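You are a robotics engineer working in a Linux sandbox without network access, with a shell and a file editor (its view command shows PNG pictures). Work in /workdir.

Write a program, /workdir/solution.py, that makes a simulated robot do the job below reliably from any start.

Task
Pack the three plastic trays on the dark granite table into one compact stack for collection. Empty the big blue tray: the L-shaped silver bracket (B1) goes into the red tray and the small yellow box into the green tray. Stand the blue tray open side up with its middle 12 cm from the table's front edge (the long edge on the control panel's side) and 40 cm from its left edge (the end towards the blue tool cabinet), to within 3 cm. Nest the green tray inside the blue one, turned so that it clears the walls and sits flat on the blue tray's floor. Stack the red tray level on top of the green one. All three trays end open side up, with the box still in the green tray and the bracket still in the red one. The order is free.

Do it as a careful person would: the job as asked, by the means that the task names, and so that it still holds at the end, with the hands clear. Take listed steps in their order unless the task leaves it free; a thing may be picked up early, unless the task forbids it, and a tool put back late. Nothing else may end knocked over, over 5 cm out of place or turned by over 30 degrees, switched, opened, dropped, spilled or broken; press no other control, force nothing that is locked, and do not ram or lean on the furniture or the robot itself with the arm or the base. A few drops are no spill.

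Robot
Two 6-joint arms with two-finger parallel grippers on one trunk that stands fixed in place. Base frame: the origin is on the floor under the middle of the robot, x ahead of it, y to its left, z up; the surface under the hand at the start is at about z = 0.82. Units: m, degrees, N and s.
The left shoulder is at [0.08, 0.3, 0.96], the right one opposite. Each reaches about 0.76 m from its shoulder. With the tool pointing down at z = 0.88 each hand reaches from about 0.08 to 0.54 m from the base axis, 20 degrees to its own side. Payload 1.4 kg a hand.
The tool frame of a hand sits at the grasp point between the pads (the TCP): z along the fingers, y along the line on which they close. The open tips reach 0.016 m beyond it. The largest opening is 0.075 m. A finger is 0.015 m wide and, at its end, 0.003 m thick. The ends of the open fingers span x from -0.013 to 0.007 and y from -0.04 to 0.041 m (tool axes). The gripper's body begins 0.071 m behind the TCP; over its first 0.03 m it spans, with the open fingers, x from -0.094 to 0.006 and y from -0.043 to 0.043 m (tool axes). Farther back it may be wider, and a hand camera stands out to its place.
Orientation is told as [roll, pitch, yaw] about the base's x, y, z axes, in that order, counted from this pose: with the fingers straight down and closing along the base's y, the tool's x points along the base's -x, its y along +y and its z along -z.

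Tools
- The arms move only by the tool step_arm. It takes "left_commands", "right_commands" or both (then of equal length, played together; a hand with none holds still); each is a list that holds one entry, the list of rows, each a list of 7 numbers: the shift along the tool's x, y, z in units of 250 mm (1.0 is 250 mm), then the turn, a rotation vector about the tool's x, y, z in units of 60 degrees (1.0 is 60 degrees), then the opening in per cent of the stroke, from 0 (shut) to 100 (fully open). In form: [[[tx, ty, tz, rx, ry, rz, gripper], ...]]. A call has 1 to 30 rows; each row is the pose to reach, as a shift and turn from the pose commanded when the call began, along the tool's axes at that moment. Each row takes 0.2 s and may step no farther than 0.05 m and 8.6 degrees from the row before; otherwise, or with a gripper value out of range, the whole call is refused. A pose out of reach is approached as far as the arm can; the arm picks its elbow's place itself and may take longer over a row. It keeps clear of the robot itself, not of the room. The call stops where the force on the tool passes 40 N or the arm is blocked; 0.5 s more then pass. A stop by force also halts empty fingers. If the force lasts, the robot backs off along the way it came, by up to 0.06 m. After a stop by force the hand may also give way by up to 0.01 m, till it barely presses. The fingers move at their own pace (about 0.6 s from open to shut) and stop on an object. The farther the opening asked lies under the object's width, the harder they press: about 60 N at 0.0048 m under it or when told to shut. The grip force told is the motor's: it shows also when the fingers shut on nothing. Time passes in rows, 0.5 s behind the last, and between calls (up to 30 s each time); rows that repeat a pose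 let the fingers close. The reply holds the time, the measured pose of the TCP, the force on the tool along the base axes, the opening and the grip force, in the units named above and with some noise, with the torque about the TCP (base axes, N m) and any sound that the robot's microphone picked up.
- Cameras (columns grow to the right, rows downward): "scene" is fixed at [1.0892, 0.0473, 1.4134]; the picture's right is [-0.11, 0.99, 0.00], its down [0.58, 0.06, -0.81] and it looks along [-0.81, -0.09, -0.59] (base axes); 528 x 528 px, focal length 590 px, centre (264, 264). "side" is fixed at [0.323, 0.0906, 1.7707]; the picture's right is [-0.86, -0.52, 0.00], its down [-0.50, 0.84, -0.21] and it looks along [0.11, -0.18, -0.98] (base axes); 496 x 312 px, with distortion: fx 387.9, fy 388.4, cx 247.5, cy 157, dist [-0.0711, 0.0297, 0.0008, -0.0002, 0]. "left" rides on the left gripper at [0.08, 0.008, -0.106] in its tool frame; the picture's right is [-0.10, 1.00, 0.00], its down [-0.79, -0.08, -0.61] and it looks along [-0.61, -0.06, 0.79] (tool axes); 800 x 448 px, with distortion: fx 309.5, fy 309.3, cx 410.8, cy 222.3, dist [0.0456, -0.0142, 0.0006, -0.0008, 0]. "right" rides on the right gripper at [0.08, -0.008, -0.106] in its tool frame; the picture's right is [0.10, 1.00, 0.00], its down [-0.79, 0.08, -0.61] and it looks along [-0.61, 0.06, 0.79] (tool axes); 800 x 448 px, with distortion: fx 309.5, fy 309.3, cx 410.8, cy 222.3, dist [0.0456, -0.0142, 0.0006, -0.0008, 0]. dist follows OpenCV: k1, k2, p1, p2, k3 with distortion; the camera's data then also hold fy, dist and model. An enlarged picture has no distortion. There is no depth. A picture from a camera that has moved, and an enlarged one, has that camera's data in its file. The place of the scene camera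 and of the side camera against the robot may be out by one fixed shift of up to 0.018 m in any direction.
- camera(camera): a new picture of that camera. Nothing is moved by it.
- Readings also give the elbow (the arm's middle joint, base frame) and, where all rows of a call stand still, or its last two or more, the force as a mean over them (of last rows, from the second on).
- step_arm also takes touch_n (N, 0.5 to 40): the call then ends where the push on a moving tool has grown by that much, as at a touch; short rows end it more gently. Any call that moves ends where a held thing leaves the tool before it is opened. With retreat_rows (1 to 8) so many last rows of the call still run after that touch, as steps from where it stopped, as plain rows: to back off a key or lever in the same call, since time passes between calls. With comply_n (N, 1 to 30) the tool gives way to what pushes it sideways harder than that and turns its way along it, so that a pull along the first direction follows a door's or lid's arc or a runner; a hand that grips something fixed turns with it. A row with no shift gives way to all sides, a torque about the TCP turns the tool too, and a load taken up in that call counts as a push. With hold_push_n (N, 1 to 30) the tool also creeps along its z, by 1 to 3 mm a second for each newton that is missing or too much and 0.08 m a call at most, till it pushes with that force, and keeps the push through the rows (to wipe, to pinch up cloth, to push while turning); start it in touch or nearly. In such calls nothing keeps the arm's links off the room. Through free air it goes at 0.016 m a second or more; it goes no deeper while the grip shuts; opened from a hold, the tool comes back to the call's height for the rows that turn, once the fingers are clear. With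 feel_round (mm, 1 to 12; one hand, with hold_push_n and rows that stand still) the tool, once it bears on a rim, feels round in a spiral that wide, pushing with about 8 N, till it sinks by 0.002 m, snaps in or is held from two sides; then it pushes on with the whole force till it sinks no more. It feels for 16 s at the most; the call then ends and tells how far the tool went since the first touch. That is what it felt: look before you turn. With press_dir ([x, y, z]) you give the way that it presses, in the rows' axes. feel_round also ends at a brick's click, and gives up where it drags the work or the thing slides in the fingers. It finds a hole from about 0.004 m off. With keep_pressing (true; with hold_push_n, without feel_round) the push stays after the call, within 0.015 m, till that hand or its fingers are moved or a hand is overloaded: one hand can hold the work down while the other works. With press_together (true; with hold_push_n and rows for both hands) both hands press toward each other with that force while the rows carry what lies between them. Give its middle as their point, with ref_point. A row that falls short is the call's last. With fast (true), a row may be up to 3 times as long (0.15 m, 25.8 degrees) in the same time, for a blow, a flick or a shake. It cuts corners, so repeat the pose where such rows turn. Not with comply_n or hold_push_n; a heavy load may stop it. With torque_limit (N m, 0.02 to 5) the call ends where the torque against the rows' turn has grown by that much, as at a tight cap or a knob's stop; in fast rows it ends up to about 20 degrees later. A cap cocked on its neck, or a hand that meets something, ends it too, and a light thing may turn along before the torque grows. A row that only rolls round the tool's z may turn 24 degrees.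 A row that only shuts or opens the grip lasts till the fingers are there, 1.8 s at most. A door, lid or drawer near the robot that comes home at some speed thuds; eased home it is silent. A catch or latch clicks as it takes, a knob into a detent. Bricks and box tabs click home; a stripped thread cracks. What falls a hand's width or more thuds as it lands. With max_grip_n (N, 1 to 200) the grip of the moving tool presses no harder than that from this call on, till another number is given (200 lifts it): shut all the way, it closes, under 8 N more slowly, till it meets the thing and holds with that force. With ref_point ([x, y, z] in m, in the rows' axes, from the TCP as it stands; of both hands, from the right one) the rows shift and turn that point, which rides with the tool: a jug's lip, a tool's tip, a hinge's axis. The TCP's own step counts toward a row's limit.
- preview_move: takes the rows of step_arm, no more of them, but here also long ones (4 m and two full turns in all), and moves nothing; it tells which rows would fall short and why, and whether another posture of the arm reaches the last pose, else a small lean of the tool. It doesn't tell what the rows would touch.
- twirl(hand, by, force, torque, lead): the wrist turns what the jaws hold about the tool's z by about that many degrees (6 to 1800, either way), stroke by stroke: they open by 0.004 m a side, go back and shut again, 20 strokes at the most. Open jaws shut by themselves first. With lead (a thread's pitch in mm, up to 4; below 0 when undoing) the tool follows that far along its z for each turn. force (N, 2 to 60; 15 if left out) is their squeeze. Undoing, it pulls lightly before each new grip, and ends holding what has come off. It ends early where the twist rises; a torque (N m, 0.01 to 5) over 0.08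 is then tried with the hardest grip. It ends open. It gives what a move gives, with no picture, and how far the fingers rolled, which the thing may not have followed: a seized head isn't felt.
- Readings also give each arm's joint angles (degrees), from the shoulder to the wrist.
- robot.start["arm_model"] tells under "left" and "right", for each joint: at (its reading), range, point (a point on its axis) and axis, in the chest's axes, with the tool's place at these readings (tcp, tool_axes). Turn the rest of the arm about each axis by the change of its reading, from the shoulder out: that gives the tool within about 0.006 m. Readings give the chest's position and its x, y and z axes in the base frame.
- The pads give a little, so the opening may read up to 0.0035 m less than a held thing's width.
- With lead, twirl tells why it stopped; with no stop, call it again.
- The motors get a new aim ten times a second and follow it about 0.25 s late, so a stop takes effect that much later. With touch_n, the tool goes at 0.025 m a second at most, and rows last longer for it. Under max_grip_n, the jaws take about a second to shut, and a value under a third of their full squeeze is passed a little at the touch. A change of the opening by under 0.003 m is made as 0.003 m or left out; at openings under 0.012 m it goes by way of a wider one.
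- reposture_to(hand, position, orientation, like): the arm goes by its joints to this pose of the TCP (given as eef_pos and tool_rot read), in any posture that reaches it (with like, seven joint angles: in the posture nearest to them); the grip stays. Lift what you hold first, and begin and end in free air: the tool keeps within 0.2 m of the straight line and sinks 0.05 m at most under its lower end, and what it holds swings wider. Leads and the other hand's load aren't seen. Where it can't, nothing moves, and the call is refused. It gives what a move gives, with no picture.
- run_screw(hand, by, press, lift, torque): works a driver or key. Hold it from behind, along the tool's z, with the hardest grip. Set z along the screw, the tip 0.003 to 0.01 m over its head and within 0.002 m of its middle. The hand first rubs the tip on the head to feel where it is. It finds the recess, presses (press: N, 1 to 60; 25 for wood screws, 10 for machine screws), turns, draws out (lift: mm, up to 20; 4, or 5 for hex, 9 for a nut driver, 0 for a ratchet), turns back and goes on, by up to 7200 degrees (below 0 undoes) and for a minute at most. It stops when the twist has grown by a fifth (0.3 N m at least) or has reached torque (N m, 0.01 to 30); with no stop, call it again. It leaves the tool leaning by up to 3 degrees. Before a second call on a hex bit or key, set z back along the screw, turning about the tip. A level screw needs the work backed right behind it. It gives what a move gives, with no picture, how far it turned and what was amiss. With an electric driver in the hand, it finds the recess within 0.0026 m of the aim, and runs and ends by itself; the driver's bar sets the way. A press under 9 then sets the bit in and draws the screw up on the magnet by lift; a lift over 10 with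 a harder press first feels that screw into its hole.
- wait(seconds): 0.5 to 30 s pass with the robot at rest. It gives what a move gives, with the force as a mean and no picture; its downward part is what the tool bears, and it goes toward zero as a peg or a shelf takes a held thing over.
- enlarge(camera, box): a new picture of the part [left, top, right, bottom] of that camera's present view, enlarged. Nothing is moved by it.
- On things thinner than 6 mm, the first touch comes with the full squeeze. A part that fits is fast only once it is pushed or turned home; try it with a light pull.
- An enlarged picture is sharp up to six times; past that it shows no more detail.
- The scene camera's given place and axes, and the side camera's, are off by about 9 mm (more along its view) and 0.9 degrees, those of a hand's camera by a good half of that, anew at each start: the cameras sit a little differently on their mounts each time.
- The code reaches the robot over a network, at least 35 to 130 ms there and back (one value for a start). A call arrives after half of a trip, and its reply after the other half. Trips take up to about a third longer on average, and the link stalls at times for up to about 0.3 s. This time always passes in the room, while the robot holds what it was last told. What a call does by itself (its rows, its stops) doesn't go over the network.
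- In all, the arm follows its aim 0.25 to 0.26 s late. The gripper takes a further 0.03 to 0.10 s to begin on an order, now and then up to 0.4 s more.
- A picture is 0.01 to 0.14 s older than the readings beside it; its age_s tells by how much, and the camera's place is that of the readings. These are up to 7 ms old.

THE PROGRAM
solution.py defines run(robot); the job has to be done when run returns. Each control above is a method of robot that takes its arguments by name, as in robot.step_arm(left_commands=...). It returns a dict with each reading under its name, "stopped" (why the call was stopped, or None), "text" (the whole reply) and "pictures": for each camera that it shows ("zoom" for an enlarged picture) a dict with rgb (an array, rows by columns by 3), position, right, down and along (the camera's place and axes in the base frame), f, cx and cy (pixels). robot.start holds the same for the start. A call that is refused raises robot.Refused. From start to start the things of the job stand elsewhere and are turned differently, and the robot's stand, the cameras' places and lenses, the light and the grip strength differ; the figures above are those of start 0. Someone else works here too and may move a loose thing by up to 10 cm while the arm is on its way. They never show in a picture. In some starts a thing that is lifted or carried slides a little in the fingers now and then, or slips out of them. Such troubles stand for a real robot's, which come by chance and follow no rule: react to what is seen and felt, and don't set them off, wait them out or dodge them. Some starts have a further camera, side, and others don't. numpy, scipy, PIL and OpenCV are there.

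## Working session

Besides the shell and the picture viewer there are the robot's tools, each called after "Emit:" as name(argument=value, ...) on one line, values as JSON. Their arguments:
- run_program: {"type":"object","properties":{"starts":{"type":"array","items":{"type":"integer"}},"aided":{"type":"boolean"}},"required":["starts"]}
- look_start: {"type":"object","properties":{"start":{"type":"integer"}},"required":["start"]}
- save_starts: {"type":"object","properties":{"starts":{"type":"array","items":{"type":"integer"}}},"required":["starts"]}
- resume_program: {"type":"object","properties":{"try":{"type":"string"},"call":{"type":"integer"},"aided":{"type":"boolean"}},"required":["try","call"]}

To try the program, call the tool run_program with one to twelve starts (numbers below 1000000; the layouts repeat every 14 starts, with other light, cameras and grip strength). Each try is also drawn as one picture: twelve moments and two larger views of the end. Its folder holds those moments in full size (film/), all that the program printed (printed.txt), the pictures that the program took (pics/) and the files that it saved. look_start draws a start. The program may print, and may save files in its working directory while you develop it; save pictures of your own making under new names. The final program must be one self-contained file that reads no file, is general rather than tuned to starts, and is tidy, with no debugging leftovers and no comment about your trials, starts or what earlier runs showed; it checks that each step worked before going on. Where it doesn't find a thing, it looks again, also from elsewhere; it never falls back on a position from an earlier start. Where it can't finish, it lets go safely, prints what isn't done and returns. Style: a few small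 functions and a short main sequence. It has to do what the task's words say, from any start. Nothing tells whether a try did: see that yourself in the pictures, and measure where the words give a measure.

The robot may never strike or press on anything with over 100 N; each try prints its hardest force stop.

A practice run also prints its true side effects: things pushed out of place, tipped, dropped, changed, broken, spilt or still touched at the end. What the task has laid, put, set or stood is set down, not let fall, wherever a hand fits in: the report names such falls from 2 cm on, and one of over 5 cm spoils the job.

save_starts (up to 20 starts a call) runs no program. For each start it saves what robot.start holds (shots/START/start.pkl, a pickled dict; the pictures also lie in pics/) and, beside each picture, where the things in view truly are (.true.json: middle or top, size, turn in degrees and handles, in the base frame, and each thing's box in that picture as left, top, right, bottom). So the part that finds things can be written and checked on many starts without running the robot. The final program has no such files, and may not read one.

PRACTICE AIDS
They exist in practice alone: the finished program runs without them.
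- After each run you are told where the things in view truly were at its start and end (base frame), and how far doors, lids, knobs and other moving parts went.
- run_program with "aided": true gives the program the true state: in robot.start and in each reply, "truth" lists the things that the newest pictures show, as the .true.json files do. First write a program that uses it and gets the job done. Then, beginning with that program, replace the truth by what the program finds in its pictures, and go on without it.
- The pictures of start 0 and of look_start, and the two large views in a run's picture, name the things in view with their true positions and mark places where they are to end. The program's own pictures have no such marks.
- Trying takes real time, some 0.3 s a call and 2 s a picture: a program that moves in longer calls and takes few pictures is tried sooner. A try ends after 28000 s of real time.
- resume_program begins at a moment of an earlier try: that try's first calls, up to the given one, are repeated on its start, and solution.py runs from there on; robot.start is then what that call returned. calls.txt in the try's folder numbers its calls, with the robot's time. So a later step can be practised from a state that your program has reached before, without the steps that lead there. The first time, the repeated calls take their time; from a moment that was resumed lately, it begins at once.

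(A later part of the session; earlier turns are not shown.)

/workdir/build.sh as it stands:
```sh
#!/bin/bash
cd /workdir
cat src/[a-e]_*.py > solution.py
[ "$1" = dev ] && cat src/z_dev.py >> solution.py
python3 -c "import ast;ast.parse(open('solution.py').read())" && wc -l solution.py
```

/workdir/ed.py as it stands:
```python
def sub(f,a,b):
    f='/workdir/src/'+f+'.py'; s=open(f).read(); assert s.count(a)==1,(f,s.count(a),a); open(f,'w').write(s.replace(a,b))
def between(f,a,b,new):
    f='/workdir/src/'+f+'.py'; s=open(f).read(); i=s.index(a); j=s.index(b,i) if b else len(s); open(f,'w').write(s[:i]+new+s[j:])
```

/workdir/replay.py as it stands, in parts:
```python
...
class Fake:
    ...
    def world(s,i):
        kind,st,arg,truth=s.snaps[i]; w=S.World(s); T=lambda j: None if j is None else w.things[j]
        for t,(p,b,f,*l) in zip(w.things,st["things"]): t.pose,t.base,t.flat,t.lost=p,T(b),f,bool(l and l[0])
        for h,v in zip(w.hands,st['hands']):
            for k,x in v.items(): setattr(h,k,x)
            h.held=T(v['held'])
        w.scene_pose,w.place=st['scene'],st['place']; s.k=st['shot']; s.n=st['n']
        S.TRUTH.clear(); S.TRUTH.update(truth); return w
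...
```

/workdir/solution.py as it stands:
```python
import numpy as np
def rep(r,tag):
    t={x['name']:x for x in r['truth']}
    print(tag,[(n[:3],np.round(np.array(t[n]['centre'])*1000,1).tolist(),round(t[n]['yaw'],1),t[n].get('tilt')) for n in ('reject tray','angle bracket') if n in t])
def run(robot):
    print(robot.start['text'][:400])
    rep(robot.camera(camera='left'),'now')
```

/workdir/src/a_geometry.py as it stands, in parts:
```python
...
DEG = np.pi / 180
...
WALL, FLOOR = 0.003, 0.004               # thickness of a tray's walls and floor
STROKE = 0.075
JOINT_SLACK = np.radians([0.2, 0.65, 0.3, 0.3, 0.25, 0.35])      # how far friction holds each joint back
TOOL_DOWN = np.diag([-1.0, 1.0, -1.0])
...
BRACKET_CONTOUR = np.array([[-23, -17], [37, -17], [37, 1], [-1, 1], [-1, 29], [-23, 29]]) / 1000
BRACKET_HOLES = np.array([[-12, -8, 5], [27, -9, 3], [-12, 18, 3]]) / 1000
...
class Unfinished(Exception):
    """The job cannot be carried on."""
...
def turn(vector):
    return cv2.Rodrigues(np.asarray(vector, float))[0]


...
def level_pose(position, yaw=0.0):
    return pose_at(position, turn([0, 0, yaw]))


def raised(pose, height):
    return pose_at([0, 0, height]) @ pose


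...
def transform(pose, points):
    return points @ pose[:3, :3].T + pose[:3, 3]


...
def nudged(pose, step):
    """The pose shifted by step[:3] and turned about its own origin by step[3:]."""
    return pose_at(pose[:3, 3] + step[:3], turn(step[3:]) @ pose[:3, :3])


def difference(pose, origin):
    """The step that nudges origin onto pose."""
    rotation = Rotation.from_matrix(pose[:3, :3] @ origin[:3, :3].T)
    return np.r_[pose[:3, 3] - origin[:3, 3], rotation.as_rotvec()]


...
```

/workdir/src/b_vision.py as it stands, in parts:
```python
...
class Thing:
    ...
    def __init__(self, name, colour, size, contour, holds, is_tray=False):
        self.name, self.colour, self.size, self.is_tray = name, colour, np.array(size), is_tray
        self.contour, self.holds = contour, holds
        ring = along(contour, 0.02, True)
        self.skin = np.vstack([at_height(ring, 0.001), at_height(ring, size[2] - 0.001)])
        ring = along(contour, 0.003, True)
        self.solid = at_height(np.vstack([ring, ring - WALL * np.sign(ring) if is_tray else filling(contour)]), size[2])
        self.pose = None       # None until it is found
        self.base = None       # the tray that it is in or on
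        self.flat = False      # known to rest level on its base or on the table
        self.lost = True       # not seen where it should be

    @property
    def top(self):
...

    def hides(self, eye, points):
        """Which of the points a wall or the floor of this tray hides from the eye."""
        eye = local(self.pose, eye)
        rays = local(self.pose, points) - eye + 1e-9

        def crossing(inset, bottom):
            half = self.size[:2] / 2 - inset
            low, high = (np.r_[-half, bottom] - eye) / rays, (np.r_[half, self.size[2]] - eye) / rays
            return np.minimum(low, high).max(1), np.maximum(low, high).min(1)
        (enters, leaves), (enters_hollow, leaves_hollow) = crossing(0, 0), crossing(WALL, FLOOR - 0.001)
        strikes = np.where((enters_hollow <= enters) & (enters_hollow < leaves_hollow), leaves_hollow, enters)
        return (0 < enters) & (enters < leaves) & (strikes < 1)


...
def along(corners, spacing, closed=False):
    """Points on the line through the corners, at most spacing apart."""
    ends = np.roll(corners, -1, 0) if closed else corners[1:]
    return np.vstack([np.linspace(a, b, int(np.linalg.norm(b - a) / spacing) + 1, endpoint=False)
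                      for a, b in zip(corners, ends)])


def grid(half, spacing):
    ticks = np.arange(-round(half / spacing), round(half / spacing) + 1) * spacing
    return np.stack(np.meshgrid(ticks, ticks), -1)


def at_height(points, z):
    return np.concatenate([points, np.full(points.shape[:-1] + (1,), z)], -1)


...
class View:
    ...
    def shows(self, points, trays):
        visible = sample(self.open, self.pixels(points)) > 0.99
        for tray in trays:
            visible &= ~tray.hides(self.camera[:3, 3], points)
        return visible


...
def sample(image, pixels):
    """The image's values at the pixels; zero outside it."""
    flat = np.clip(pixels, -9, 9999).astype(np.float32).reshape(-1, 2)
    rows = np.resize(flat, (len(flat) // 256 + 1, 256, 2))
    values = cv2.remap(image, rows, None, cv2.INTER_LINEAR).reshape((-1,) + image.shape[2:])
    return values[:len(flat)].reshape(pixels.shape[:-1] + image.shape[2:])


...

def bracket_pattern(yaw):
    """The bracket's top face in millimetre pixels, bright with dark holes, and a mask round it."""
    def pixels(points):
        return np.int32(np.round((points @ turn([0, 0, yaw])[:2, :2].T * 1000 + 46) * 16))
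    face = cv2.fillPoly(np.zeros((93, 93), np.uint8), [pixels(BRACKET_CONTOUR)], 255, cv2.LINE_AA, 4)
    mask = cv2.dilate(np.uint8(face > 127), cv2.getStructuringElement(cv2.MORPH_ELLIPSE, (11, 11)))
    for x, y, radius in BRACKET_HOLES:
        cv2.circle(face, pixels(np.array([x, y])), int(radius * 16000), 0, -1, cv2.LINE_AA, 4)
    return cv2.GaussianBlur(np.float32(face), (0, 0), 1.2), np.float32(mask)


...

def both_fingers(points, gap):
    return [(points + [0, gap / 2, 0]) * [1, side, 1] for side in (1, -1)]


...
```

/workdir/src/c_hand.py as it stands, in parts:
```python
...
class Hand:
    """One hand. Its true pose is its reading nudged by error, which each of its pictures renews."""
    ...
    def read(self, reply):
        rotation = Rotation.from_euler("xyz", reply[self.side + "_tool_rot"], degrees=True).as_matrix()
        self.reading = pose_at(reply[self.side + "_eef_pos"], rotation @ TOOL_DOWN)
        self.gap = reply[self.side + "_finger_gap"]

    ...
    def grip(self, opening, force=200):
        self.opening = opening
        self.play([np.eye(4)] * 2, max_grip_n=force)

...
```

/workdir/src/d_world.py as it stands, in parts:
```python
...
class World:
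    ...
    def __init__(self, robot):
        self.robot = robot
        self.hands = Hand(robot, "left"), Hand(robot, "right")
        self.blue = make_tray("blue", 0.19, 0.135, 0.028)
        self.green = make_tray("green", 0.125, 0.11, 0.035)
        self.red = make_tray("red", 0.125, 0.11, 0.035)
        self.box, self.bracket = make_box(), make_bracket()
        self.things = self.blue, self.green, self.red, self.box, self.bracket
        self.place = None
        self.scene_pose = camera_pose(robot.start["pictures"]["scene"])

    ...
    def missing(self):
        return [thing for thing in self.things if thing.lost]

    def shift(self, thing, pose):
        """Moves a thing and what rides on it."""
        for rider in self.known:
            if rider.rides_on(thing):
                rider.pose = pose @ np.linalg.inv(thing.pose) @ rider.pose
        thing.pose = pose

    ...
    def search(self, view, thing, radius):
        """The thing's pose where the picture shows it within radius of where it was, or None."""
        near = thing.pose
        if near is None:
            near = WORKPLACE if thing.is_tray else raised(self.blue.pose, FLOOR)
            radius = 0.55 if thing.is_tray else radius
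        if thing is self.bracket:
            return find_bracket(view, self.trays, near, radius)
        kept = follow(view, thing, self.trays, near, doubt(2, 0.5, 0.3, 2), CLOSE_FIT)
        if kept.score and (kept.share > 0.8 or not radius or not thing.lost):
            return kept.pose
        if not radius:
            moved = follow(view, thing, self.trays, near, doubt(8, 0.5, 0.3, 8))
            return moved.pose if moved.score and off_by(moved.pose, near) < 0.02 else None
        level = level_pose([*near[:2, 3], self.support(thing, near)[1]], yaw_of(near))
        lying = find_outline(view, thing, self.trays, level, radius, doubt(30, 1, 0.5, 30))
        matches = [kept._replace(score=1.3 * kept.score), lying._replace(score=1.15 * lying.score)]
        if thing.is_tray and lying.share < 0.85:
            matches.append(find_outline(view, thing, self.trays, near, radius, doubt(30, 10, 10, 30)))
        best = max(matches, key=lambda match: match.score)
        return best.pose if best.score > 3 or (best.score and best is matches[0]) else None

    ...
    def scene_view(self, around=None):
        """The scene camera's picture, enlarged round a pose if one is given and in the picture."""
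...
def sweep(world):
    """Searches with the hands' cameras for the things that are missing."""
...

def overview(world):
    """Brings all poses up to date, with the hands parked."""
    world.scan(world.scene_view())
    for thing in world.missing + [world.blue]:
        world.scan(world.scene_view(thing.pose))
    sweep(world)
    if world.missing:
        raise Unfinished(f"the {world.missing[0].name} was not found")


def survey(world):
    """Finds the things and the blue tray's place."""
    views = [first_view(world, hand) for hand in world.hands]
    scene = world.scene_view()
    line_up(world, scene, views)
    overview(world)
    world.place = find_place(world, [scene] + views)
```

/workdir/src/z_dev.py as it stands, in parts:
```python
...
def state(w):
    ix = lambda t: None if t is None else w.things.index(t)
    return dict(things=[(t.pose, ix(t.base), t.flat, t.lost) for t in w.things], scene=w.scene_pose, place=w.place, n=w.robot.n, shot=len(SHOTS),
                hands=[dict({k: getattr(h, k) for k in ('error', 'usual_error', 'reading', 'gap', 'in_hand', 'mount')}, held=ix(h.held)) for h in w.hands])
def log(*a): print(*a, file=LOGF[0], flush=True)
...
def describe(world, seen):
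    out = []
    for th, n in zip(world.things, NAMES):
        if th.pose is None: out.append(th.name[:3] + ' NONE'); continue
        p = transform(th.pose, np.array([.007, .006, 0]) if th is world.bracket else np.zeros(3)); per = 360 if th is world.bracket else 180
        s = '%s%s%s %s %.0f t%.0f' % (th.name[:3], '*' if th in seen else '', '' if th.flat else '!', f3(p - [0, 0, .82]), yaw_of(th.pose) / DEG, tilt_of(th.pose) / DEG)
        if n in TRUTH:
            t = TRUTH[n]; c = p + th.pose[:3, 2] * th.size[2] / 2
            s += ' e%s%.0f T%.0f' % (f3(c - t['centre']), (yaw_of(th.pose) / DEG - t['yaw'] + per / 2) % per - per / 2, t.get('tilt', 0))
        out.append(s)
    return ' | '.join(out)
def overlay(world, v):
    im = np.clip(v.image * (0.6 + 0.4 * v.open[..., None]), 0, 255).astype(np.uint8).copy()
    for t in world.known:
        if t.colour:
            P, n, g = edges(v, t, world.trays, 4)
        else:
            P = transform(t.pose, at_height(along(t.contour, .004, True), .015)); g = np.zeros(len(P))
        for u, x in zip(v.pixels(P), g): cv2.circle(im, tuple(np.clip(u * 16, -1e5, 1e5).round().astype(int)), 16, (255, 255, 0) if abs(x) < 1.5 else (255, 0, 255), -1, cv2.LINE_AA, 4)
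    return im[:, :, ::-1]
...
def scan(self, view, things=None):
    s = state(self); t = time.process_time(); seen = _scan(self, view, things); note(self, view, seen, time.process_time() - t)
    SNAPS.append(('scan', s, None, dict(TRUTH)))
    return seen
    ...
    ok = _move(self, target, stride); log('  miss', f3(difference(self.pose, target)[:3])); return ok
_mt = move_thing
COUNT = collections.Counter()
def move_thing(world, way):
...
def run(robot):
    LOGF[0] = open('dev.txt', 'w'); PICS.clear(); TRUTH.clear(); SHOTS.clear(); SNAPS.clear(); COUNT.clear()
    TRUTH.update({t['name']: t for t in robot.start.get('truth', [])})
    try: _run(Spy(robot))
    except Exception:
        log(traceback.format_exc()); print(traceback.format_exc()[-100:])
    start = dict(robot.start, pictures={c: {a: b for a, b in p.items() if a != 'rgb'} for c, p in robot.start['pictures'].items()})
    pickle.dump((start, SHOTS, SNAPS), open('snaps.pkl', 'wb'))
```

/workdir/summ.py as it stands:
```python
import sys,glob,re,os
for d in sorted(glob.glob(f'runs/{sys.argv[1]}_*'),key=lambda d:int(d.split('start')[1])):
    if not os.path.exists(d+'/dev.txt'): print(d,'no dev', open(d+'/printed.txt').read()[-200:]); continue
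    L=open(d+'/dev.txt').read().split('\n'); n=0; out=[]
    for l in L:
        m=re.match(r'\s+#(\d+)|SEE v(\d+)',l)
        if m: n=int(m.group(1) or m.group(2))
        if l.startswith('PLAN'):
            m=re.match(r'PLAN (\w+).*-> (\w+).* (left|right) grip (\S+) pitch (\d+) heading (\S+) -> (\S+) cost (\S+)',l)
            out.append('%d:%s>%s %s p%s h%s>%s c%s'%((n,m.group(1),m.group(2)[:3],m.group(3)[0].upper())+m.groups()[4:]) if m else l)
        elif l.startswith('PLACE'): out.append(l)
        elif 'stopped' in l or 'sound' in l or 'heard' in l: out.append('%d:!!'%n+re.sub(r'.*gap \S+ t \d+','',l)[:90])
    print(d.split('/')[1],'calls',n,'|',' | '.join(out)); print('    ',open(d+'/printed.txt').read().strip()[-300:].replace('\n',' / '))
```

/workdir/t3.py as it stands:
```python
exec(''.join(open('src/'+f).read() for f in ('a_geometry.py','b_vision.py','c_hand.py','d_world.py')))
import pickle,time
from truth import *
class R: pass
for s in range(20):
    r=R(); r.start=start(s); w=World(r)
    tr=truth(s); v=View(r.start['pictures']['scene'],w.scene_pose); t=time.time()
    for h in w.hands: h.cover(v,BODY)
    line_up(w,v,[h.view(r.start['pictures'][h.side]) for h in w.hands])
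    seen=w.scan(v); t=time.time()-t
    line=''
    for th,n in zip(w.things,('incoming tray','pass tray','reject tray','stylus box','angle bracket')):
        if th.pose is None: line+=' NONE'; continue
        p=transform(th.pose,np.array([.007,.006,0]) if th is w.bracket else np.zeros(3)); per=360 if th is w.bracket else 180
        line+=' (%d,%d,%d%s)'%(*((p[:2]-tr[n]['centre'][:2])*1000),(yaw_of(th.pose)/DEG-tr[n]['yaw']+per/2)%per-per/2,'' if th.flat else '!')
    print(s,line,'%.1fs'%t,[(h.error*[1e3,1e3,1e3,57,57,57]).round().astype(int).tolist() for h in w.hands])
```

```bash
cd /workdir && python3 - <<'EOF'
from ed import *
sub('a_geometry','''        self.contour, self.holds = contour, holds
''','''        self.holds = holds
''')
sub('a_geometry','''        self.lost = True       # not seen where it should be
''','''        self.lost = True       # not seen where it should be
        self.face = 1          # -1 while it lies upside down
''')
sub('a_geometry','''    def hides(self, eye, points):''','''    def turn_over(self):
        self.face = -self.face
        self.skin, self.solid = self.skin * [1, -1, 1], self.solid * [1, -1, 1]
        self.holds = [(x, -y, *rest) for x, y, *rest in self.holds]

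    def hides(self, eye, points):''')
between('b_vision','def bracket_pattern','def both_fingers','''def bracket_pattern(face, yaw):
    """The bracket from above in millimetre pixels, bright with dark holes, and a mask round it."""
    def pixels(points):
        return np.int32(np.round((points * [1, face] @ turn([0, 0, yaw])[:2, :2].T * 1000 + 46) * 16))
    top = cv2.fillPoly(np.zeros((93, 93), np.uint8), [pixels(BRACKET_CONTOUR)], 255, cv2.LINE_AA, 4)
    mask = np.float32(cv2.dilate(np.uint8(top > 127), cv2.getStructuringElement(cv2.MORPH_ELLIPSE, (11, 11))))
    for x, y, radius in BRACKET_HOLES:
        cv2.circle(top, pixels(np.array([x, y])), int(radius * 16000), 0, -1, cv2.LINE_AA, 4)
    return cv2.GaussianBlur(np.float32(top), (0, 0), 1.2) * mask / 255, mask


def match_bracket(view, trays, face, near, radius, yaws):
    """The best correlation of the bracket's pattern with the picture round the pose near, and its pose."""
    def total(image, kernel):
        return cv2.matchTemplate(image, kernel, cv2.TM_CCORR)
    points = transform(near, at_height(grid(radius + 0.046, 0.001), 0.015))
    seen = np.float32(view.shows(points.reshape(-1, 3), trays if radius < 0.02 else []).reshape(points.shape[:2]))
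    white = seen * sample(view.image.min(2), view.pixels(points)) / 255
    best = 0, near
    for yaw in yaws:
        top, mask = bracket_pattern(face, yaw)
        count = total(seen, mask) + 1
        mean_white, mean_top = total(white, mask) / count, total(seen, top) / count
        spread_white = np.maximum(total(white ** 2, mask) / count - mean_white ** 2, 0.002)
        spread_top = np.maximum(total(seen, top ** 2) / count - mean_top ** 2, 0.05)
        score = (total(white, top) / count - mean_white * mean_top) / np.sqrt(spread_white * spread_top)
        _, peak, _, place = cv2.minMaxLoc(score * np.minimum(count / mask.sum() / 0.75, 1))
        if peak > best[0]:
            best = peak, near @ level_pose(np.r_[np.array(place) / 1000 - radius, 0], yaw)
    return best


def find_bracket(view, bracket, trays, near, radius):
    """The bracket's pose as the picture shows it, within radius of near and by preference at near; or None."""
    fine, face = np.arange(-10, 11, 2) * DEG, bracket.face
    best, pose = match_bracket(view, trays, face, near, 0.012, fine)
    for side, least in ((face, 0), (-face, 0.8)):
        if radius and best < 0.8:
            _, rough = match_bracket(view, trays, side, near, radius, np.arange(0, 360, 12) * DEG)
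            score, found = match_bracket(view, trays, side, rough, 0.012, fine)
            if score > max(best, least):
                best, pose, face = score, found, side
    if face != bracket.face:
        bracket.turn_over()
    return pose if best > 0.68 else None


def contents(view, tray, trays):
    """The area of the tray's opening that shows something other than its own colour; NaN if it is hidden."""
    points = grid(0.1, 0.002).reshape(-1, 2)
    points = points[np.all(np.abs(points) < tray.size[:2] / 2 - 0.008, axis=1)]
    points = transform(tray.pose, at_height(points, tray.size[2]))
    seen = view.shows(points, [other for other in trays if other is not tray])
    foreign = seen & (sample(view.colours[tray.colour], view.pixels(points)) < 1)
    return foreign.sum() * 0.002 ** 2 if seen.mean() > 0.8 else np.nan


''')
sub('d_world','return find_bracket(view, self.trays, near, radius)','return find_bracket(view, thing, self.trays, near, radius)')
sub('d_world','''        self.place = None
''','''        self.loads = (self.bracket, self.red), (self.box, self.green)
        self.place = None
''')
between('d_world','def overview','def survey','''def overview(world):
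    """Brings all poses up to date, with the hands parked.

    A thing that lies askew in its own tray has no outline to go by, but it shows against the tray's colour.
    """
    view = world.scene_view()
    world.scan(view)
    for item, tray in world.loads:
        item.lost |= item.base is tray and contents(view, tray, world.trays) < LEAST_CONTENTS
    for thing in world.missing + [world.blue]:
        world.scan(world.scene_view(thing.pose))
    sweep(world)
    for item, tray in world.loads:
        free = not tray.lost and not any(other.base is tray for other in world.known if other is not item)
        if item.lost and free and contents(view, tray, world.trays) > LEAST_CONTENTS:
            item.pose, item.base, item.flat, item.lost = raised(tray.pose, FLOOR), tray, True, False
    if world.missing:
        raise Unfinished(f"the {world.missing[0].name} was not found")


''')
sub('a_geometry','''STROKE = 0.075
''','''LEAST_CONTENTS = 0.0003                  # square metres that a thing in a tray covers at the least
STROKE = 0.075
''')
sub('z_dev','''P = transform(t.pose, at_height(along(t.contour, .004, True), .015))''','''P = transform(t.pose, at_height(along(BRACKET_CONTOUR * [1, t.face], .004, True), .015))''')
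sub('z_dev','np.array([.007, .006, 0]) if','np.array([.007, .006 * th.face, 0]) if')
sub('z_dev','''_mt = move_thing
''','''_play, _carry, _take = Hand.play, carry, take
INJECT, RNG, DONE, FUSE = '', np.random.default_rng(), set(), [None]
def carry(world, way):
    if 'slip' in INJECT and way.thing not in DONE and RNG.random() < (0.4 if way.thing.is_tray else 0.9):
        DONE.add(way.thing); FUSE[0] = int(RNG.integers(4, 40))
    if 'shift' in INJECT and way.base and ('b', way.thing) not in DONE and way.base.base is None and way.base is not world.blue and RNG.random() < 0.6:
        DONE.add(('b', way.thing)); fake(world, way.base)
    try: return _carry(world, way)
    finally: FUSE[0] = None
def fake(world, t):
    a = RNG.uniform(0, 6.28); r = RNG.uniform(.02, .09); log('INJECT shift', t.name, '%.0f' % (1000 * r))
    world.shift(t, nudged(t.pose, np.r_[r * np.cos(a), r * np.sin(a), 0, 0, 0, RNG.uniform(-.4, .4)]))
def take(world, way):
    if 'shift' in INJECT and way.thing.is_tray and ('t', way.thing) not in DONE and RNG.random() < 0.6:
        DONE.add(('t', way.thing)); fake(world, way.thing)
    return _take(world, way)
def play(self, poses, **o):
    if FUSE[0] is None or not self.held: return _play(self, poses, **o)
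    k = FUSE[0]; FUSE[0] -= len(poses)
    if FUSE[0] >= 0: return _play(self, poses, **o)
    FUSE[0] = None; log('INJECT slip', self.held.name, 'row', k, 'of', len(poses))
    poses = (list(poses) + [poses[-1]] * 3)[:30]
    rows = [[*(difference(p, np.eye(4)) / np.repeat([0.25, 60 * DEG], 3)).tolist(), min(100, 100 * (self.gap + .008) / STROKE) if k <= i < k + 3 else 0] for i, p in enumerate(poses)]
    self.read(self.robot.step_arm(**{self.side + '_commands': [rows]})); self.grip(0, 30); return False
Hand.play = play
_mt = move_thing
''')
sub('z_dev',"SNAPS.clear(); COUNT.clear()","SNAPS.clear(); COUNT.clear(); DONE.clear()")
sub('z_dev',"t.flat, t.lost) for","t.flat, t.lost, t.face) for")
s=open('summ.py').read().replace("elif l.startswith('PLACE'): out.append(l)","elif l.startswith('PLACE'): out.append(l)\n        elif l.startswith('INJECT'): out.append('%d:**'%n+l[7:])")
open('summ.py','w').write(s)
s=open('replay.py').read().replace("t.pose,t.base,t.flat,t.lost=p,T(b),f,bool(l and l[0])","t.pose,t.base,t.flat,t.lost=p,T(b),f,bool(l and l[0]); len(l)>1 and l[1]<0 and t.turn_over()")
open('replay.py','w').write(s)
EOF
export OMP_NUM_THREADS=1 OPENBLAS_NUM_THREADS=1; python3 t3.py | cut -c1-70 | head -8; sed -i "s/^INJECT, RNG, DONE, FUSE = '[a-z ]*'/INJECT, RNG, DONE, FUSE = 'slip'/" src/z_dev.py; ./build.sh dev
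```

```text
0  (-1,-4,0) (-6,-3,0) (0,0,0) (0,-4,-1) (0,-4,0) 0.9s [[-1, -1, -6, -
1  (0,-2,0) (-1,-1,0) (0,0,-1) (2,-2,0) (1,-2,0) 0.9s [[-1, -1, -1, -1
2  (0,-3,0) (0,-2,0) (1,-5,0) (1,-4,0) (1,-4,0) 0.9s [[0, -1, 1, -2, -
3  (-3,1,0) (-4,0,-1) (1,2,0) (-3,0,-1) (-2,2,0) 1.0s [[1, 2, 5, -1, -
4  (0,-1,0) (3,0,0) (0,-2,0) (2,-2,0) (1,-6,0) 0.9s [[0, 0, -5, 1, -1,
5  (0,-1,0) (-2,0,0) (1,-1,0) (0,0,0) (1,0,0) 0.9s [[-1, 1, -4, -2, 0,
6  (0,-10,0) (0,-5,0) (3,-11,0) (2,-9,0) (3,-12,0) 0.9s [[0, 1, -1, -1
7  (-1,0,-1) (-4,0,0) (0,1,0) (0,-1,-1) (1,-1,-1) 1.0s [[-1, 0, 2, -1,
1290 solution.pyTraceback (most recent call last):
  File "<stdin>", line 2, in <module>
  File "/workdir/ed.py", line 2, in sub
    f='/workdir/src/'+f+'.py'; s=open(f).read(); assert s.count(a)==1,(f,s.count(a),a); open(f,'w').write(s.replace(a,b))
                                                        ^^^^^^^^^^^^^
AssertionError: ('/workdir/src/a_geometry.py', 0, '        self.contour, self.holds = contour, holds\n')
```

```bash
cd /workdir && cat > ed.py <<'EOF'
import glob
def where(a):
    hits=[f for f in sorted(glob.glob('/workdir/src/*.py')) for _ in range(open(f).read().count(a))]
    assert len(hits)==1,(hits,a); return hits[0]
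def sub(a,b):
    f=where(a); s=open(f).read(); open(f,'w').write(s.replace(a,b))
def between(a,b,new):
    f=where(a); s=open(f).read(); i=s.index(a); j=s.index(b,i) if b else len(s); open(f,'w').write(s[:i]+new+s[j:])
EOF
python3 - <<'EOF'
from ed import *
sub('''        self.contour, self.holds = contour, holds
''','''        self.holds = holds
''')
sub('''        self.lost = True       # not seen where it should be
''','''        self.lost = True       # not seen where it should be
        self.face = 1          # -1 while it lies upside down
''')
sub('''    def hides(self, eye, points):''','''    def turn_over(self):
        self.face = -self.face
        self.skin, self.solid = self.skin * [1, -1, 1], self.solid * [1, -1, 1]
        self.holds = [(x, -y, *rest) for x, y, *rest in self.holds]

    def hides(self, eye, points):''')
between('def bracket_pattern','def both_fingers','''def bracket_pattern(face, yaw):
    """The bracket from above in millimetre pixels, bright with dark holes, and a mask round it."""
    def pixels(points):
        return np.int32(np.round((points * [1, face] @ turn([0, 0, yaw])[:2, :2].T * 1000 + 46) * 16))
    top = cv2.fillPoly(np.zeros((93, 93), np.uint8), [pixels(BRACKET_CONTOUR)], 255, cv2.LINE_AA, 4)
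    mask = np.float32(cv2.dilate(np.uint8(top > 127), cv2.getStructuringElement(cv2.MORPH_ELLIPSE, (11, 11))))
    for x, y, radius in BRACKET_HOLES:
        cv2.circle(top, pixels(np.array([x, y])), int(radius * 16000), 0, -1, cv2.LINE_AA, 4)
    return cv2.GaussianBlur(np.float32(top), (0, 0), 1.2) * mask / 255, mask


def match_bracket(view, trays, face, near, radius, yaws):
    """The best correlation of the bracket's pattern with the picture round the pose near, and its pose."""
    def total(image, kernel):
        return cv2.matchTemplate(image, kernel, cv2.TM_CCORR)
    points = transform(near, at_height(grid(radius + 0.046, 0.001), 0.015))
    seen = np.float32(view.shows(points.reshape(-1, 3), trays if radius < 0.02 else []).reshape(points.shape[:2]))
    white = seen * sample(view.image.min(2), view.pixels(points)) / 255
    best = 0, near
    for yaw in yaws:
        top, mask = bracket_pattern(face, yaw)
        count = total(seen, mask) + 1
        mean_white, mean_top = total(white, mask) / count, total(seen, top) / count
        spread_white = np.maximum(total(white ** 2, mask) / count - mean_white ** 2, 0.002)
        spread_top = np.maximum(total(seen, top ** 2) / count - mean_top ** 2, 0.05)
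        score = (total(white, top) / count - mean_white * mean_top) / np.sqrt(spread_white * spread_top)
        _, peak, _, place = cv2.minMaxLoc(score * np.minimum(count / mask.sum() / 0.75, 1))
        if peak > best[0]:
            best = peak, near @ level_pose(np.r_[np.array(place) / 1000 - radius, 0], yaw)
    return best


def find_bracket(view, bracket, trays, near, radius):
    """The bracket's pose as the picture shows it, within radius of near and by preference at near; or None."""
    fine, face = np.arange(-10, 11, 2) * DEG, bracket.face
    best, pose = match_bracket(view, trays, face, near, 0.012, fine)
    for side, least in ((face, 0), (-face, 0.8)):
        if radius and best < 0.8:
            _, rough = match_bracket(view, trays, side, near, radius, np.arange(0, 360, 12) * DEG)
            score, found = match_bracket(view, trays, side, rough, 0.012, fine)
            if score > max(best, least):
                best, pose, face = score, found, side
    if face != bracket.face:
        bracket.turn_over()
    return pose if best > 0.68 else None


def contents(view, tray, trays):
    """The area of the tray's opening that shows something other than its own colour; NaN if it is hidden."""
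    points = grid(0.1, 0.002).reshape(-1, 2)
    points = points[np.all(np.abs(points) < tray.size[:2] / 2 - 0.008, axis=1)]
    points = transform(tray.pose, at_height(points, tray.size[2]))
    seen = view.shows(points, [other for other in trays if other is not tray])
    foreign = seen & (sample(view.colours[tray.colour], view.pixels(points)) < 1)
    return foreign.sum() * 0.002 ** 2 if seen.mean() > 0.8 else np.nan


''')
sub('return find_bracket(view, self.trays, near, radius)','return find_bracket(view, thing, self.trays, near, radius)')
sub('''        self.place = None
''','''        self.loads = (self.bracket, self.red), (self.box, self.green)
        self.place = None
''')
between('def overview','def survey','''def overview(world):
    """Brings all poses up to date, with the hands parked.

    A thing that lies askew in its own tray has no outline to go by, but it shows against the tray's colour.
    """
    view = world.scene_view()
    world.scan(view)
    for item, tray in world.loads:
        item.lost |= item.base is tray and contents(view, tray, world.trays) < LEAST_CONTENTS
    for thing in world.missing + [world.blue]:
        world.scan(world.scene_view(thing.pose))
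    sweep(world)
    for item, tray in world.loads:
        free = not tray.lost and not any(other.base is tray for other in world.known if other is not item)
        if item.lost and free and contents(view, tray, world.trays) > LEAST_CONTENTS:
            item.pose, item.base, item.flat, item.lost = raised(tray.pose, FLOOR), tray, True, False
    if world.missing:
        raise Unfinished(f"the {world.missing[0].name} was not found")


''')
sub('''STROKE = 0.075
''','''LEAST_CONTENTS = 0.0003                  # square metres that a thing in a tray covers at the least
STROKE = 0.075
''')
sub('''P = transform(t.pose, at_height(along(t.contour, .004, True), .015))''','''P = transform(t.pose, at_height(along(BRACKET_CONTOUR * [1, t.face], .004, True), .015))''')
sub('np.array([.007, .006, 0]) if','np.array([.007, .006 * th.face, 0]) if')
sub('''_mt = move_thing
''','''_play, _carry, _take = Hand.play, carry, take
INJECT, RNG, DONE, FUSE = 'slip', np.random.default_rng(), set(), [None]
def carry(world, way):
    if 'slip' in INJECT and way.thing not in DONE and RNG.random() < (0.4 if way.thing.is_tray else 0.9):
        DONE.add(way.thing); FUSE[0] = int(RNG.integers(4, 40))
    if 'shift' in INJECT and way.base and ('b', way.thing) not in DONE and way.base.base is None and way.base is not world.blue and RNG.random() < 0.6:
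        DONE.add(('b', way.thing)); fake(world, way.base)
    try: return _carry(world, way)
    finally: FUSE[0] = None
def fake(world, t):
    a = RNG.uniform(0, 6.28); r = RNG.uniform(.02, .09); log('INJECT shift', t.name, '%.0f' % (1000 * r))
    world.shift(t, nudged(t.pose, np.r_[r * np.cos(a), r * np.sin(a), 0, 0, 0, RNG.uniform(-.4, .4)]))
def take(world, way):
    if 'shift' in INJECT and way.thing.is_tray and ('t', way.thing) not in DONE and RNG.random() < 0.6:
        DONE.add(('t', way.thing)); fake(world, way.thing)
    return _take(world, way)
def play(self, poses, **o):
    if FUSE[0] is None or not self.held: return _play(self, poses, **o)
    k = FUSE[0]; FUSE[0] -= len(poses)
    if FUSE[0] >= 0: return _play(self, poses, **o)
    FUSE[0] = None; log('INJECT slip', self.held.name, 'row', k, 'of', len(poses))
    poses = (list(poses) + [poses[-1]] * 3)[:30]
    rows = [[*(difference(p, np.eye(4)) / np.repeat([0.25, 60 * DEG], 3)).tolist(), min(100, 100 * (self.gap + .008) / STROKE) if k <= i < k + 3 else 0] for i, p in enumerate(poses[:k + 3])]
    self.read(self.robot.step_arm(**{self.side + '_commands': [rows]})); self.grip(0, 30); return False
Hand.play = play
_mt = move_thing
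''')
sub("SNAPS.clear(); COUNT.clear()","SNAPS.clear(); COUNT.clear(); DONE.clear()")
sub("t.flat, t.lost) for","t.flat, t.lost, t.face) for")
s=open('summ.py').read().replace("elif l.startswith('PLACE'): out.append(l)","elif l.startswith('PLACE'): out.append(l)\n        elif l.startswith('INJECT'): out.append('%d:**'%n+l[7:])")
open('summ.py','w').write(s)
s=open('replay.py').read().replace("t.pose,t.base,t.flat,t.lost=p,T(b),f,bool(l and l[0])","t.pose,t.base,t.flat,t.lost=p,T(b),f,bool(l and l[0]); len(l)>1 and l[1]<0 and t.turn_over()")
open('replay.py','w').write(s)
EOF
export OMP_NUM_THREADS=1 OPENBLAS_NUM_THREADS=1; python3 t3.py | cut -c1-62 | head -20 | paste - -;  ./build.sh dev
```

```text
0  (-1,-4,0) (-6,-3,0) (0,0,0) (0,-4,-1) (0,-4,0) 1.0s [[-1, -	1  (0,-2,0) (-1,-1,0) (0,0,-1) (2,-2,0) (1,-2,0) 0.9s [[-1, -1
2  (0,-3,0) (0,-2,0) (1,-5,0) (1,-4,0) (1,-4,0) 0.9s [[0, -1, 	3  (-3,1,0) (-4,0,-1) (1,2,0) (-3,0,-1) (-2,2,0) 1.0s [[1, 2, 
4  (0,-1,0) (3,0,0) (0,-2,0) (2,-2,0) (1,-6,0) 1.0s [[0, 0, -5	5  (0,-1,0) (-2,0,0) (1,-1,0) (0,0,0) (1,0,0) 0.9s [[-1, 1, -4
6  (0,-10,0) (0,-5,0) (3,-11,0) (2,-9,0) (3,-12,0) 1.0s [[0, 1	7  (-1,0,-1) (-4,0,0) (0,1,0) (0,-1,-1) (1,-1,-1) 1.0s [[-1, 0
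8  (0,0,0) (-1,0,0) (0,1,0) (1,0,0) (2,0,0) 1.0s [[-1, 0, 2, -	9  (0,-4,0) (-2,-4,0) (0,-3,0) (-1,-6,0) (0,-8,0) 0.9s [[0, 0,
10  (0,0,0) (-1,-1,0) (0,0,0) (0,0,0) (0,0,0) 1.0s [[0, 1, 1, 	11  (2,-1,0) (0,1,0) (4,-3,0) (4,-1,0) (4,-2,0) 1.0s [[0, 0, 1
12  (1,0,0) (0,0,0) (0,-1,0) (2,0,0) (2,-1,0) 0.9s [[0, 0, -3,	13  (2,6,0) (5,6,0) (-1,5,0) (4,5,0) (3,4,0) 1.0s [[0, 0, 0, 2
14  (-5,-5,0) (-8,-5,0) (-3,-4,0) (-4,-5,0) (-3,-5,0) 1.0s [[0	15  (3,-1,0) (2,1,0) (2,-1,-1) (5,-1,0) (5,-2,0) 1.0s [[-1, 0,
16  (-2,0,0) (0,0,0) (-5,0,0) (0,0,1) (-1,0,0) 1.0s [[0, -1, 1	17  (1,0,0) (1,0,0) (0,-1,0) (5,0,0) (3,-1,0) 1.0s [[0, 1, 0, 
18  (0,-3,0) (2,-1,0) (-1,-4,0) (1,-1,0) (0,-1,0) 1.0s [[0, 0,	19  (-5,3,0) (-3,1,1) (-7,3,0) (-3,1,0) (-4,2,0) 1.1s [[0, 3, 
1344 solution.py
```

```bash
cd /workdir && sed -i "s/^INJECT, RNG, DONE, FUSE = '[a-z ]*'/INJECT, RNG, DONE, FUSE = ''/" src/z_dev.py; ./build.sh dev
```

```text
1344 solution.py
```

Emit:
run_program(starts=[7,21,22,23,24,25,26,27,28,29,30,31], aided=true)

```text
start 7: the program ran to its end; ended at 220 s after 140 calls; force stops 0; side effects: none; picture: runs/014_start7/film.png
truly, at the start (base frame, m): angle bracket middle [0.569, -0.041, 0.831], turned -90.0 degrees; reject tray middle [0.47, 0.185, 0.837], turned 0.0 degrees; stylus box middle [0.566, -0.131, 0.832], turned 0.0 degrees; pass tray middle [0.481, -0.322, 0.837], turned -11.0 degrees; incoming tray middle [0.536, -0.069, 0.834], turned -90.0 degrees; granite table middle [0.95, -0.48, 0.755], turned -90.0 degrees; speed dial middle [0.64, -0.278, 0.852], turned to 75.0 degrees (shut 0.0, open 150.0); program dial middle [0.64, -0.344, 0.852], turned to 0.0 degrees (shut 0.0, open 150.0); minus y key middle [0.646, -0.428, 0.847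], slid to -0.0 (shut 0.0, open 0.003); minus x key middle [0.676, -0.398, 0.847], slid to -0.0 (shut 0.0, open 0.003); dome light switch middle [0.706, -0.305, 0.846], turned to -11.0 degrees (shut -11.0, open 11.0); back light switch middle [0.706, -0.34, 0.846], turned to -11.0 degrees (shut -11.0, open 11.0); ring light switch middle [0.706, -0.27, 0.846], turned to 11.0 degrees (shut -11.0, open 11.0); plus x key middle [0.676, -0.458, 0.847], slid to -0.0 (shut 0.0, open 0.003); down key middle [0.654, -0.504, 0.847], slid to -0.0 (shut 0.0, open 0.003); plus y key middle [0.706, -0.428, 0.847], slid to -0.0 (shut 0.0, open 0.003)
truly, at the end (base frame, m): angle bracket middle [0.479, -0.04, 0.87], turned 1.0 degrees; reject tray middle [0.466, -0.042, 0.876], turned 1.0 degrees; stylus box middle [0.462, -0.039, 0.836], turned 90.0 degrees; pass tray middle [0.462, -0.043, 0.841], turned 91.0 degrees; incoming tray middle [0.462, -0.045, 0.834], turned -89.0 degrees; granite table middle [0.95, -0.48, 0.755], turned -90.0 degrees; program dial middle [0.64, -0.344, 0.852], turned to 0.0 degrees (shut 0.0, open 150.0); speed dial middle [0.64, -0.278, 0.852], turned to 75.0 degrees (shut 0.0, open 150.0); minus y key middle [0.646, -0.428, 0.847], slid to -0.0 (shut 0.0, open 0.003); minus x key middle [0.676, -0.398, 0.847], slid to -0.0 (shut 0.0, open 0.003); down key middle [0.654, -0.504, 0.847], slid to -0.0 (shut 0.0, open 0.003); plus x key middle [0.676, -0.458, 0.847], slid to -0.0 (shut 0.0, open 0.003); back light switch middle [0.706, -0.34, 0.846], turned to -11.0 degrees (shut -11.0, open 11.0); dome light switch middle [0.706, -0.305, 0.846], turned to -11.0 degrees (shut -11.0, open 11.0); park key middle [0.654, -0.55, 0.847], slid to -0.0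 (shut 0.0, open 0.003); plus y key middle [0.706, -0.428, 0.847], slid to -0.0 (shut 0.0, open 0.003)
truly, parts that move: speed dial turns from 0 (shut) to 150 (open) degrees: 75 at the start, 75 to 75 on the way, 75 at the end; program dial turns from 0 (shut) to 150 (open) degrees: 0 at the start, 0 to 0 on the way, 0 at the end; minus y key slides from 0 (shut) to 3 (open) mm: -0 at the start, -0 to -0 on the way, -0 at the end; minus x key slides from 0 (shut) to 3 (open) mm: -0 at the start, -0 to -0 on the way, -0 at the end; dome light switch turns from -11 (shut) to 11 (open) degrees: -11 at the start, -11 to -11 on the way, -11 at the end; back light switch turns from -11 (shut) to 11 (open) degrees: -11 at the start, -11 to -11 on the way, -11 at the end; ring light switch turns from -11 (shut) to 11 (open) degrees: 11 at the start, 11 to 11 on the way, 11 at the end; plus x key slides from 0 (shut) to 3 (open) mm: -0 at the start, -0 to -0 on the way, -0 at the end
The trays are stacked, with the box in the green one and the bracket in the red one.

start 21: the program ran to its end; ended at 217 s after 142 calls; force stops 0; side effects: none; picture: runs/014_start21/film.png
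truly, at the start (base frame, m): angle bracket middle [0.569, -0.041, 0.831], turned -90.0 degrees; reject tray middle [0.47, 0.185, 0.837], turned 0.0 degrees; stylus box middle [0.566, -0.131, 0.832], turned 0.0 degrees; pass tray middle [0.481, -0.322, 0.837], turned -11.0 degrees; incoming tray middle [0.536, -0.069, 0.834], turned -90.0 degrees; granite table middle [0.95, -0.48, 0.755], turned -90.0 degrees; speed dial middle [0.64, -0.278, 0.852], turned to 75.0 degrees (shut 0.0, open 150.0); program dial middle [0.64, -0.344, 0.852], turned to 0.0 degrees (shut 0.0, open 150.0); minus y key middle [0.646, -0.428, 0.847], slid to -0.0 (shut 0.0, open 0.003); minus x key middle [0.676, -0.398, 0.847], slid to -0.0 (shut 0.0, open 0.003); dome light switch middle [0.706, -0.305, 0.846], turned to -11.0 degrees (shut -11.0, open 11.0); back light switch middle [0.706, -0.34, 0.846], turned to -11.0 degrees (shut -11.0, open 11.0); ring light switch middle [0.706, -0.27, 0.846], turned to 11.0 degrees (shut -11.0, open 11.0); plus x key middle [0.676, -0.458, 0.847], slid to -0.0 (shut 0.0, open 0.003); down key middle [0.654, -0.504, 0.847], slid to -0.0 (shut 0.0, open 0.003); plus y key middle [0.706, -0.428, 0.847], slid to -0.0 (shut 0.0, open 0.003)
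truly, at the end (base frame, m): angle bracket middle [0.474, -0.04, 0.87], turned 0.0 degrees; reject tray middle [0.463, -0.048, 0.876], turned 2.0 degrees; stylus box middle [0.462, -0.046, 0.836], turned 90.0 degrees; pass tray middle [0.462, -0.046, 0.841], turned 91.0 degrees; incoming tray middle [0.461, -0.047, 0.834], turned -88.0 degrees; granite table middle [0.95, -0.48, 0.755], turned -90.0 degrees; program dial middle [0.64, -0.344, 0.852], turned to 0.0 degrees (shut 0.0, open 150.0); speed dial middle [0.64, -0.278, 0.852], turned to 75.0 degrees (shut 0.0, open 150.0); minus y key middle [0.646, -0.428, 0.847], slid to -0.0 (shut 0.0, open 0.003); minus x key middle [0.676, -0.398, 0.847], slid to -0.0 (shut 0.0, open 0.003); down key middle [0.654, -0.504, 0.847], slid to -0.0 (shut 0.0, open 0.003); plus x key middle [0.676, -0.458, 0.847], slid to -0.0 (shut 0.0, open 0.003); back light switch middle [0.706, -0.34, 0.846], turned to -11.0 degrees (shut -11.0, open 11.0); dome light switch middle [0.706, -0.305, 0.846], turned to -11.0 degrees (shut -11.0, open 11.0); park key middle [0.654, -0.55, 0.847], slid to -0.0 (shut 0.0, open 0.003); plus y key middle [0.706, -0.428, 0.847], slid to -0.0 (shut 0.0, open 0.003)
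truly, parts that move: speed dial turns from 0 (shut) to 150 (open) degrees: 75 at the start, 75 to 75 on the way, 75 at the end; program dial turns from 0 (shut) to 150 (open) degrees: 0 at the start, 0 to 0 on the way, 0 at the end; minus y key slides from 0 (shut) to 3 (open) mm: -0 at the start, -0 to -0 on the way, -0 at the end; minus x key slides from 0 (shut) to 3 (open) mm: -0 at the start, -0 to -0 on the way, -0 at the end; dome light switch turns from -11 (shut) to 11 (open) degrees: -11 at the start, -11 to -11 on the way, -11 at the end; back light switch turns from -11 (shut) to 11 (open) degrees: -11 at the start, -11 to -11 on the way, -11 at the end; ring light switch turns from -11 (shut) to 11 (open) degrees: 11 at the start, 11 to 11 on the way, 11 at the end; plus x key slides from 0 (shut) to 3 (open) mm: -0 at the start, -0 to -0 on the way, -0 at the end
The trays are stacked, with the box in the green one and the bracket in the red one.

start 22: the program ran to its end; ended at 206 s after 139 calls; force stops 0; side effects: none; picture: runs/014_start22/film.png
truly, at the start (base frame, m): angle bracket middle [0.621, 0.002, 0.831], turned -90.0 degrees; reject tray middle [0.474, 0.158, 0.837], turned -17.0 degrees; stylus box middle [0.618, -0.088, 0.832], turned 0.0 degrees; pass tray middle [0.535, -0.336, 0.837], turned 13.0 degrees; incoming tray middle [0.588, -0.026, 0.834], turned -90.0 degrees; granite table middle [1.0, -0.48, 0.755], turned -90.0 degrees; speed dial middle [0.69, -0.278, 0.852], turned to 75.0 degrees (shut 0.0, open 150.0); program dial middle [0.69, -0.344, 0.852], turned to 0.0 degrees (shut 0.0, open 150.0); minus y key middle [0.696, -0.428, 0.847], slid to -0.0 (shut 0.0, open 0.003); minus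 x key middle [0.726, -0.398, 0.847], slid to -0.0 (shut 0.0, open 0.003); dome light switch middle [0.756, -0.305, 0.846], turned to -11.0 degrees (shut -11.0, open 11.0); back light switch middle [0.756, -0.34, 0.846], turned to -11.0 degrees (shut -11.0, open 11.0); ring light switch middle [0.756, -0.27, 0.846], turned to 11.0 degrees (shut -11.0, open 11.0); plus x key middle [0.726, -0.458, 0.847], slid to -0.0 (shut 0.0, open 0.003); down key middle [0.704, -0.504, 0.847], slid to -0.0 (shut 0.0, open 0.003); plus y key middle [0.756, -0.428, 0.847], slid to -0.0 (shut 0.0, open 0.003)
truly, at the end (base frame, m): angle bracket middle [0.524, -0.048, 0.87], turned -89.0 degrees; reject tray middle [0.513, -0.042, 0.876], turned 1.0 degrees; stylus box middle [0.515, -0.042, 0.836], turned 90.0 degrees; pass tray middle [0.513, -0.043, 0.841], turned 90.0 degrees; incoming tray middle [0.514, -0.046, 0.834], turned -90.0 degrees; granite table middle [1.0, -0.48, 0.755], turned -90.0 degrees; program dial middle [0.69, -0.344, 0.852], turned to 0.0 degrees (shut 0.0, open 150.0); minus y key middle [0.696, -0.428, 0.847], slid to -0.0 (shut 0.0, open 0.003); speed dial middle [0.69, -0.278, 0.852], turned to 75.0 degrees (shut 0.0, open 150.0); down key middle [0.704, -0.504, 0.847], slid to -0.0 (shut 0.0, open 0.003); minus x key middle [0.726, -0.398, 0.847], slid to -0.0 (shut 0.0, open 0.003); plus x key middle [0.726, -0.458, 0.847], slid to -0.0 (shut 0.0, open 0.003); park key middle [0.704, -0.55, 0.847], slid to -0.0 (shut 0.0, open 0.003); back light switch middle [0.756, -0.34, 0.846], turned to -11.0 degrees (shut -11.0, open 11.0); plus y key middle [0.756, -0.428, 0.847], slid to -0.0 (shut 0.0, open 0.003)
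truly, parts that move: speed dial turns from 0 (shut) to 150 (open) degrees: 75 at the start, 75 to 75 on the way, 75 at the end; program dial turns from 0 (shut) to 150 (open) degrees: 0 at the start, 0 to 0 on the way, 0 at the end; minus y key slides from 0 (shut) to 3 (open) mm: -0 at the start, -0 to -0 on the way, -0 at the end; minus x key slides from 0 (shut) to 3 (open) mm: -0 at the start, -0 to -0 on the way, -0 at the end; dome light switch turns from -11 (shut) to 11 (open) degrees: -11 at the start, -11 to -11 on the way, -11 at the end; back light switch turns from -11 (shut) to 11 (open) degrees: -11 at the start, -11 to -11 on the way, -11 at the end; ring light switch turns from -11 (shut) to 11 (open) degrees: 11 at the start, 11 to 11 on the way, 11 at the end; plus x key slides from 0 (shut) to 3 (open) mm: -0 at the start, -0 to -0 on the way, -0 at the end
The trays are stacked, with the box in the green one and the bracket in the red one.

start 23: the program ran to its end; ended at 206 s after 136 calls; force stops 0; side effects: none; picture: runs/014_start23/film.png
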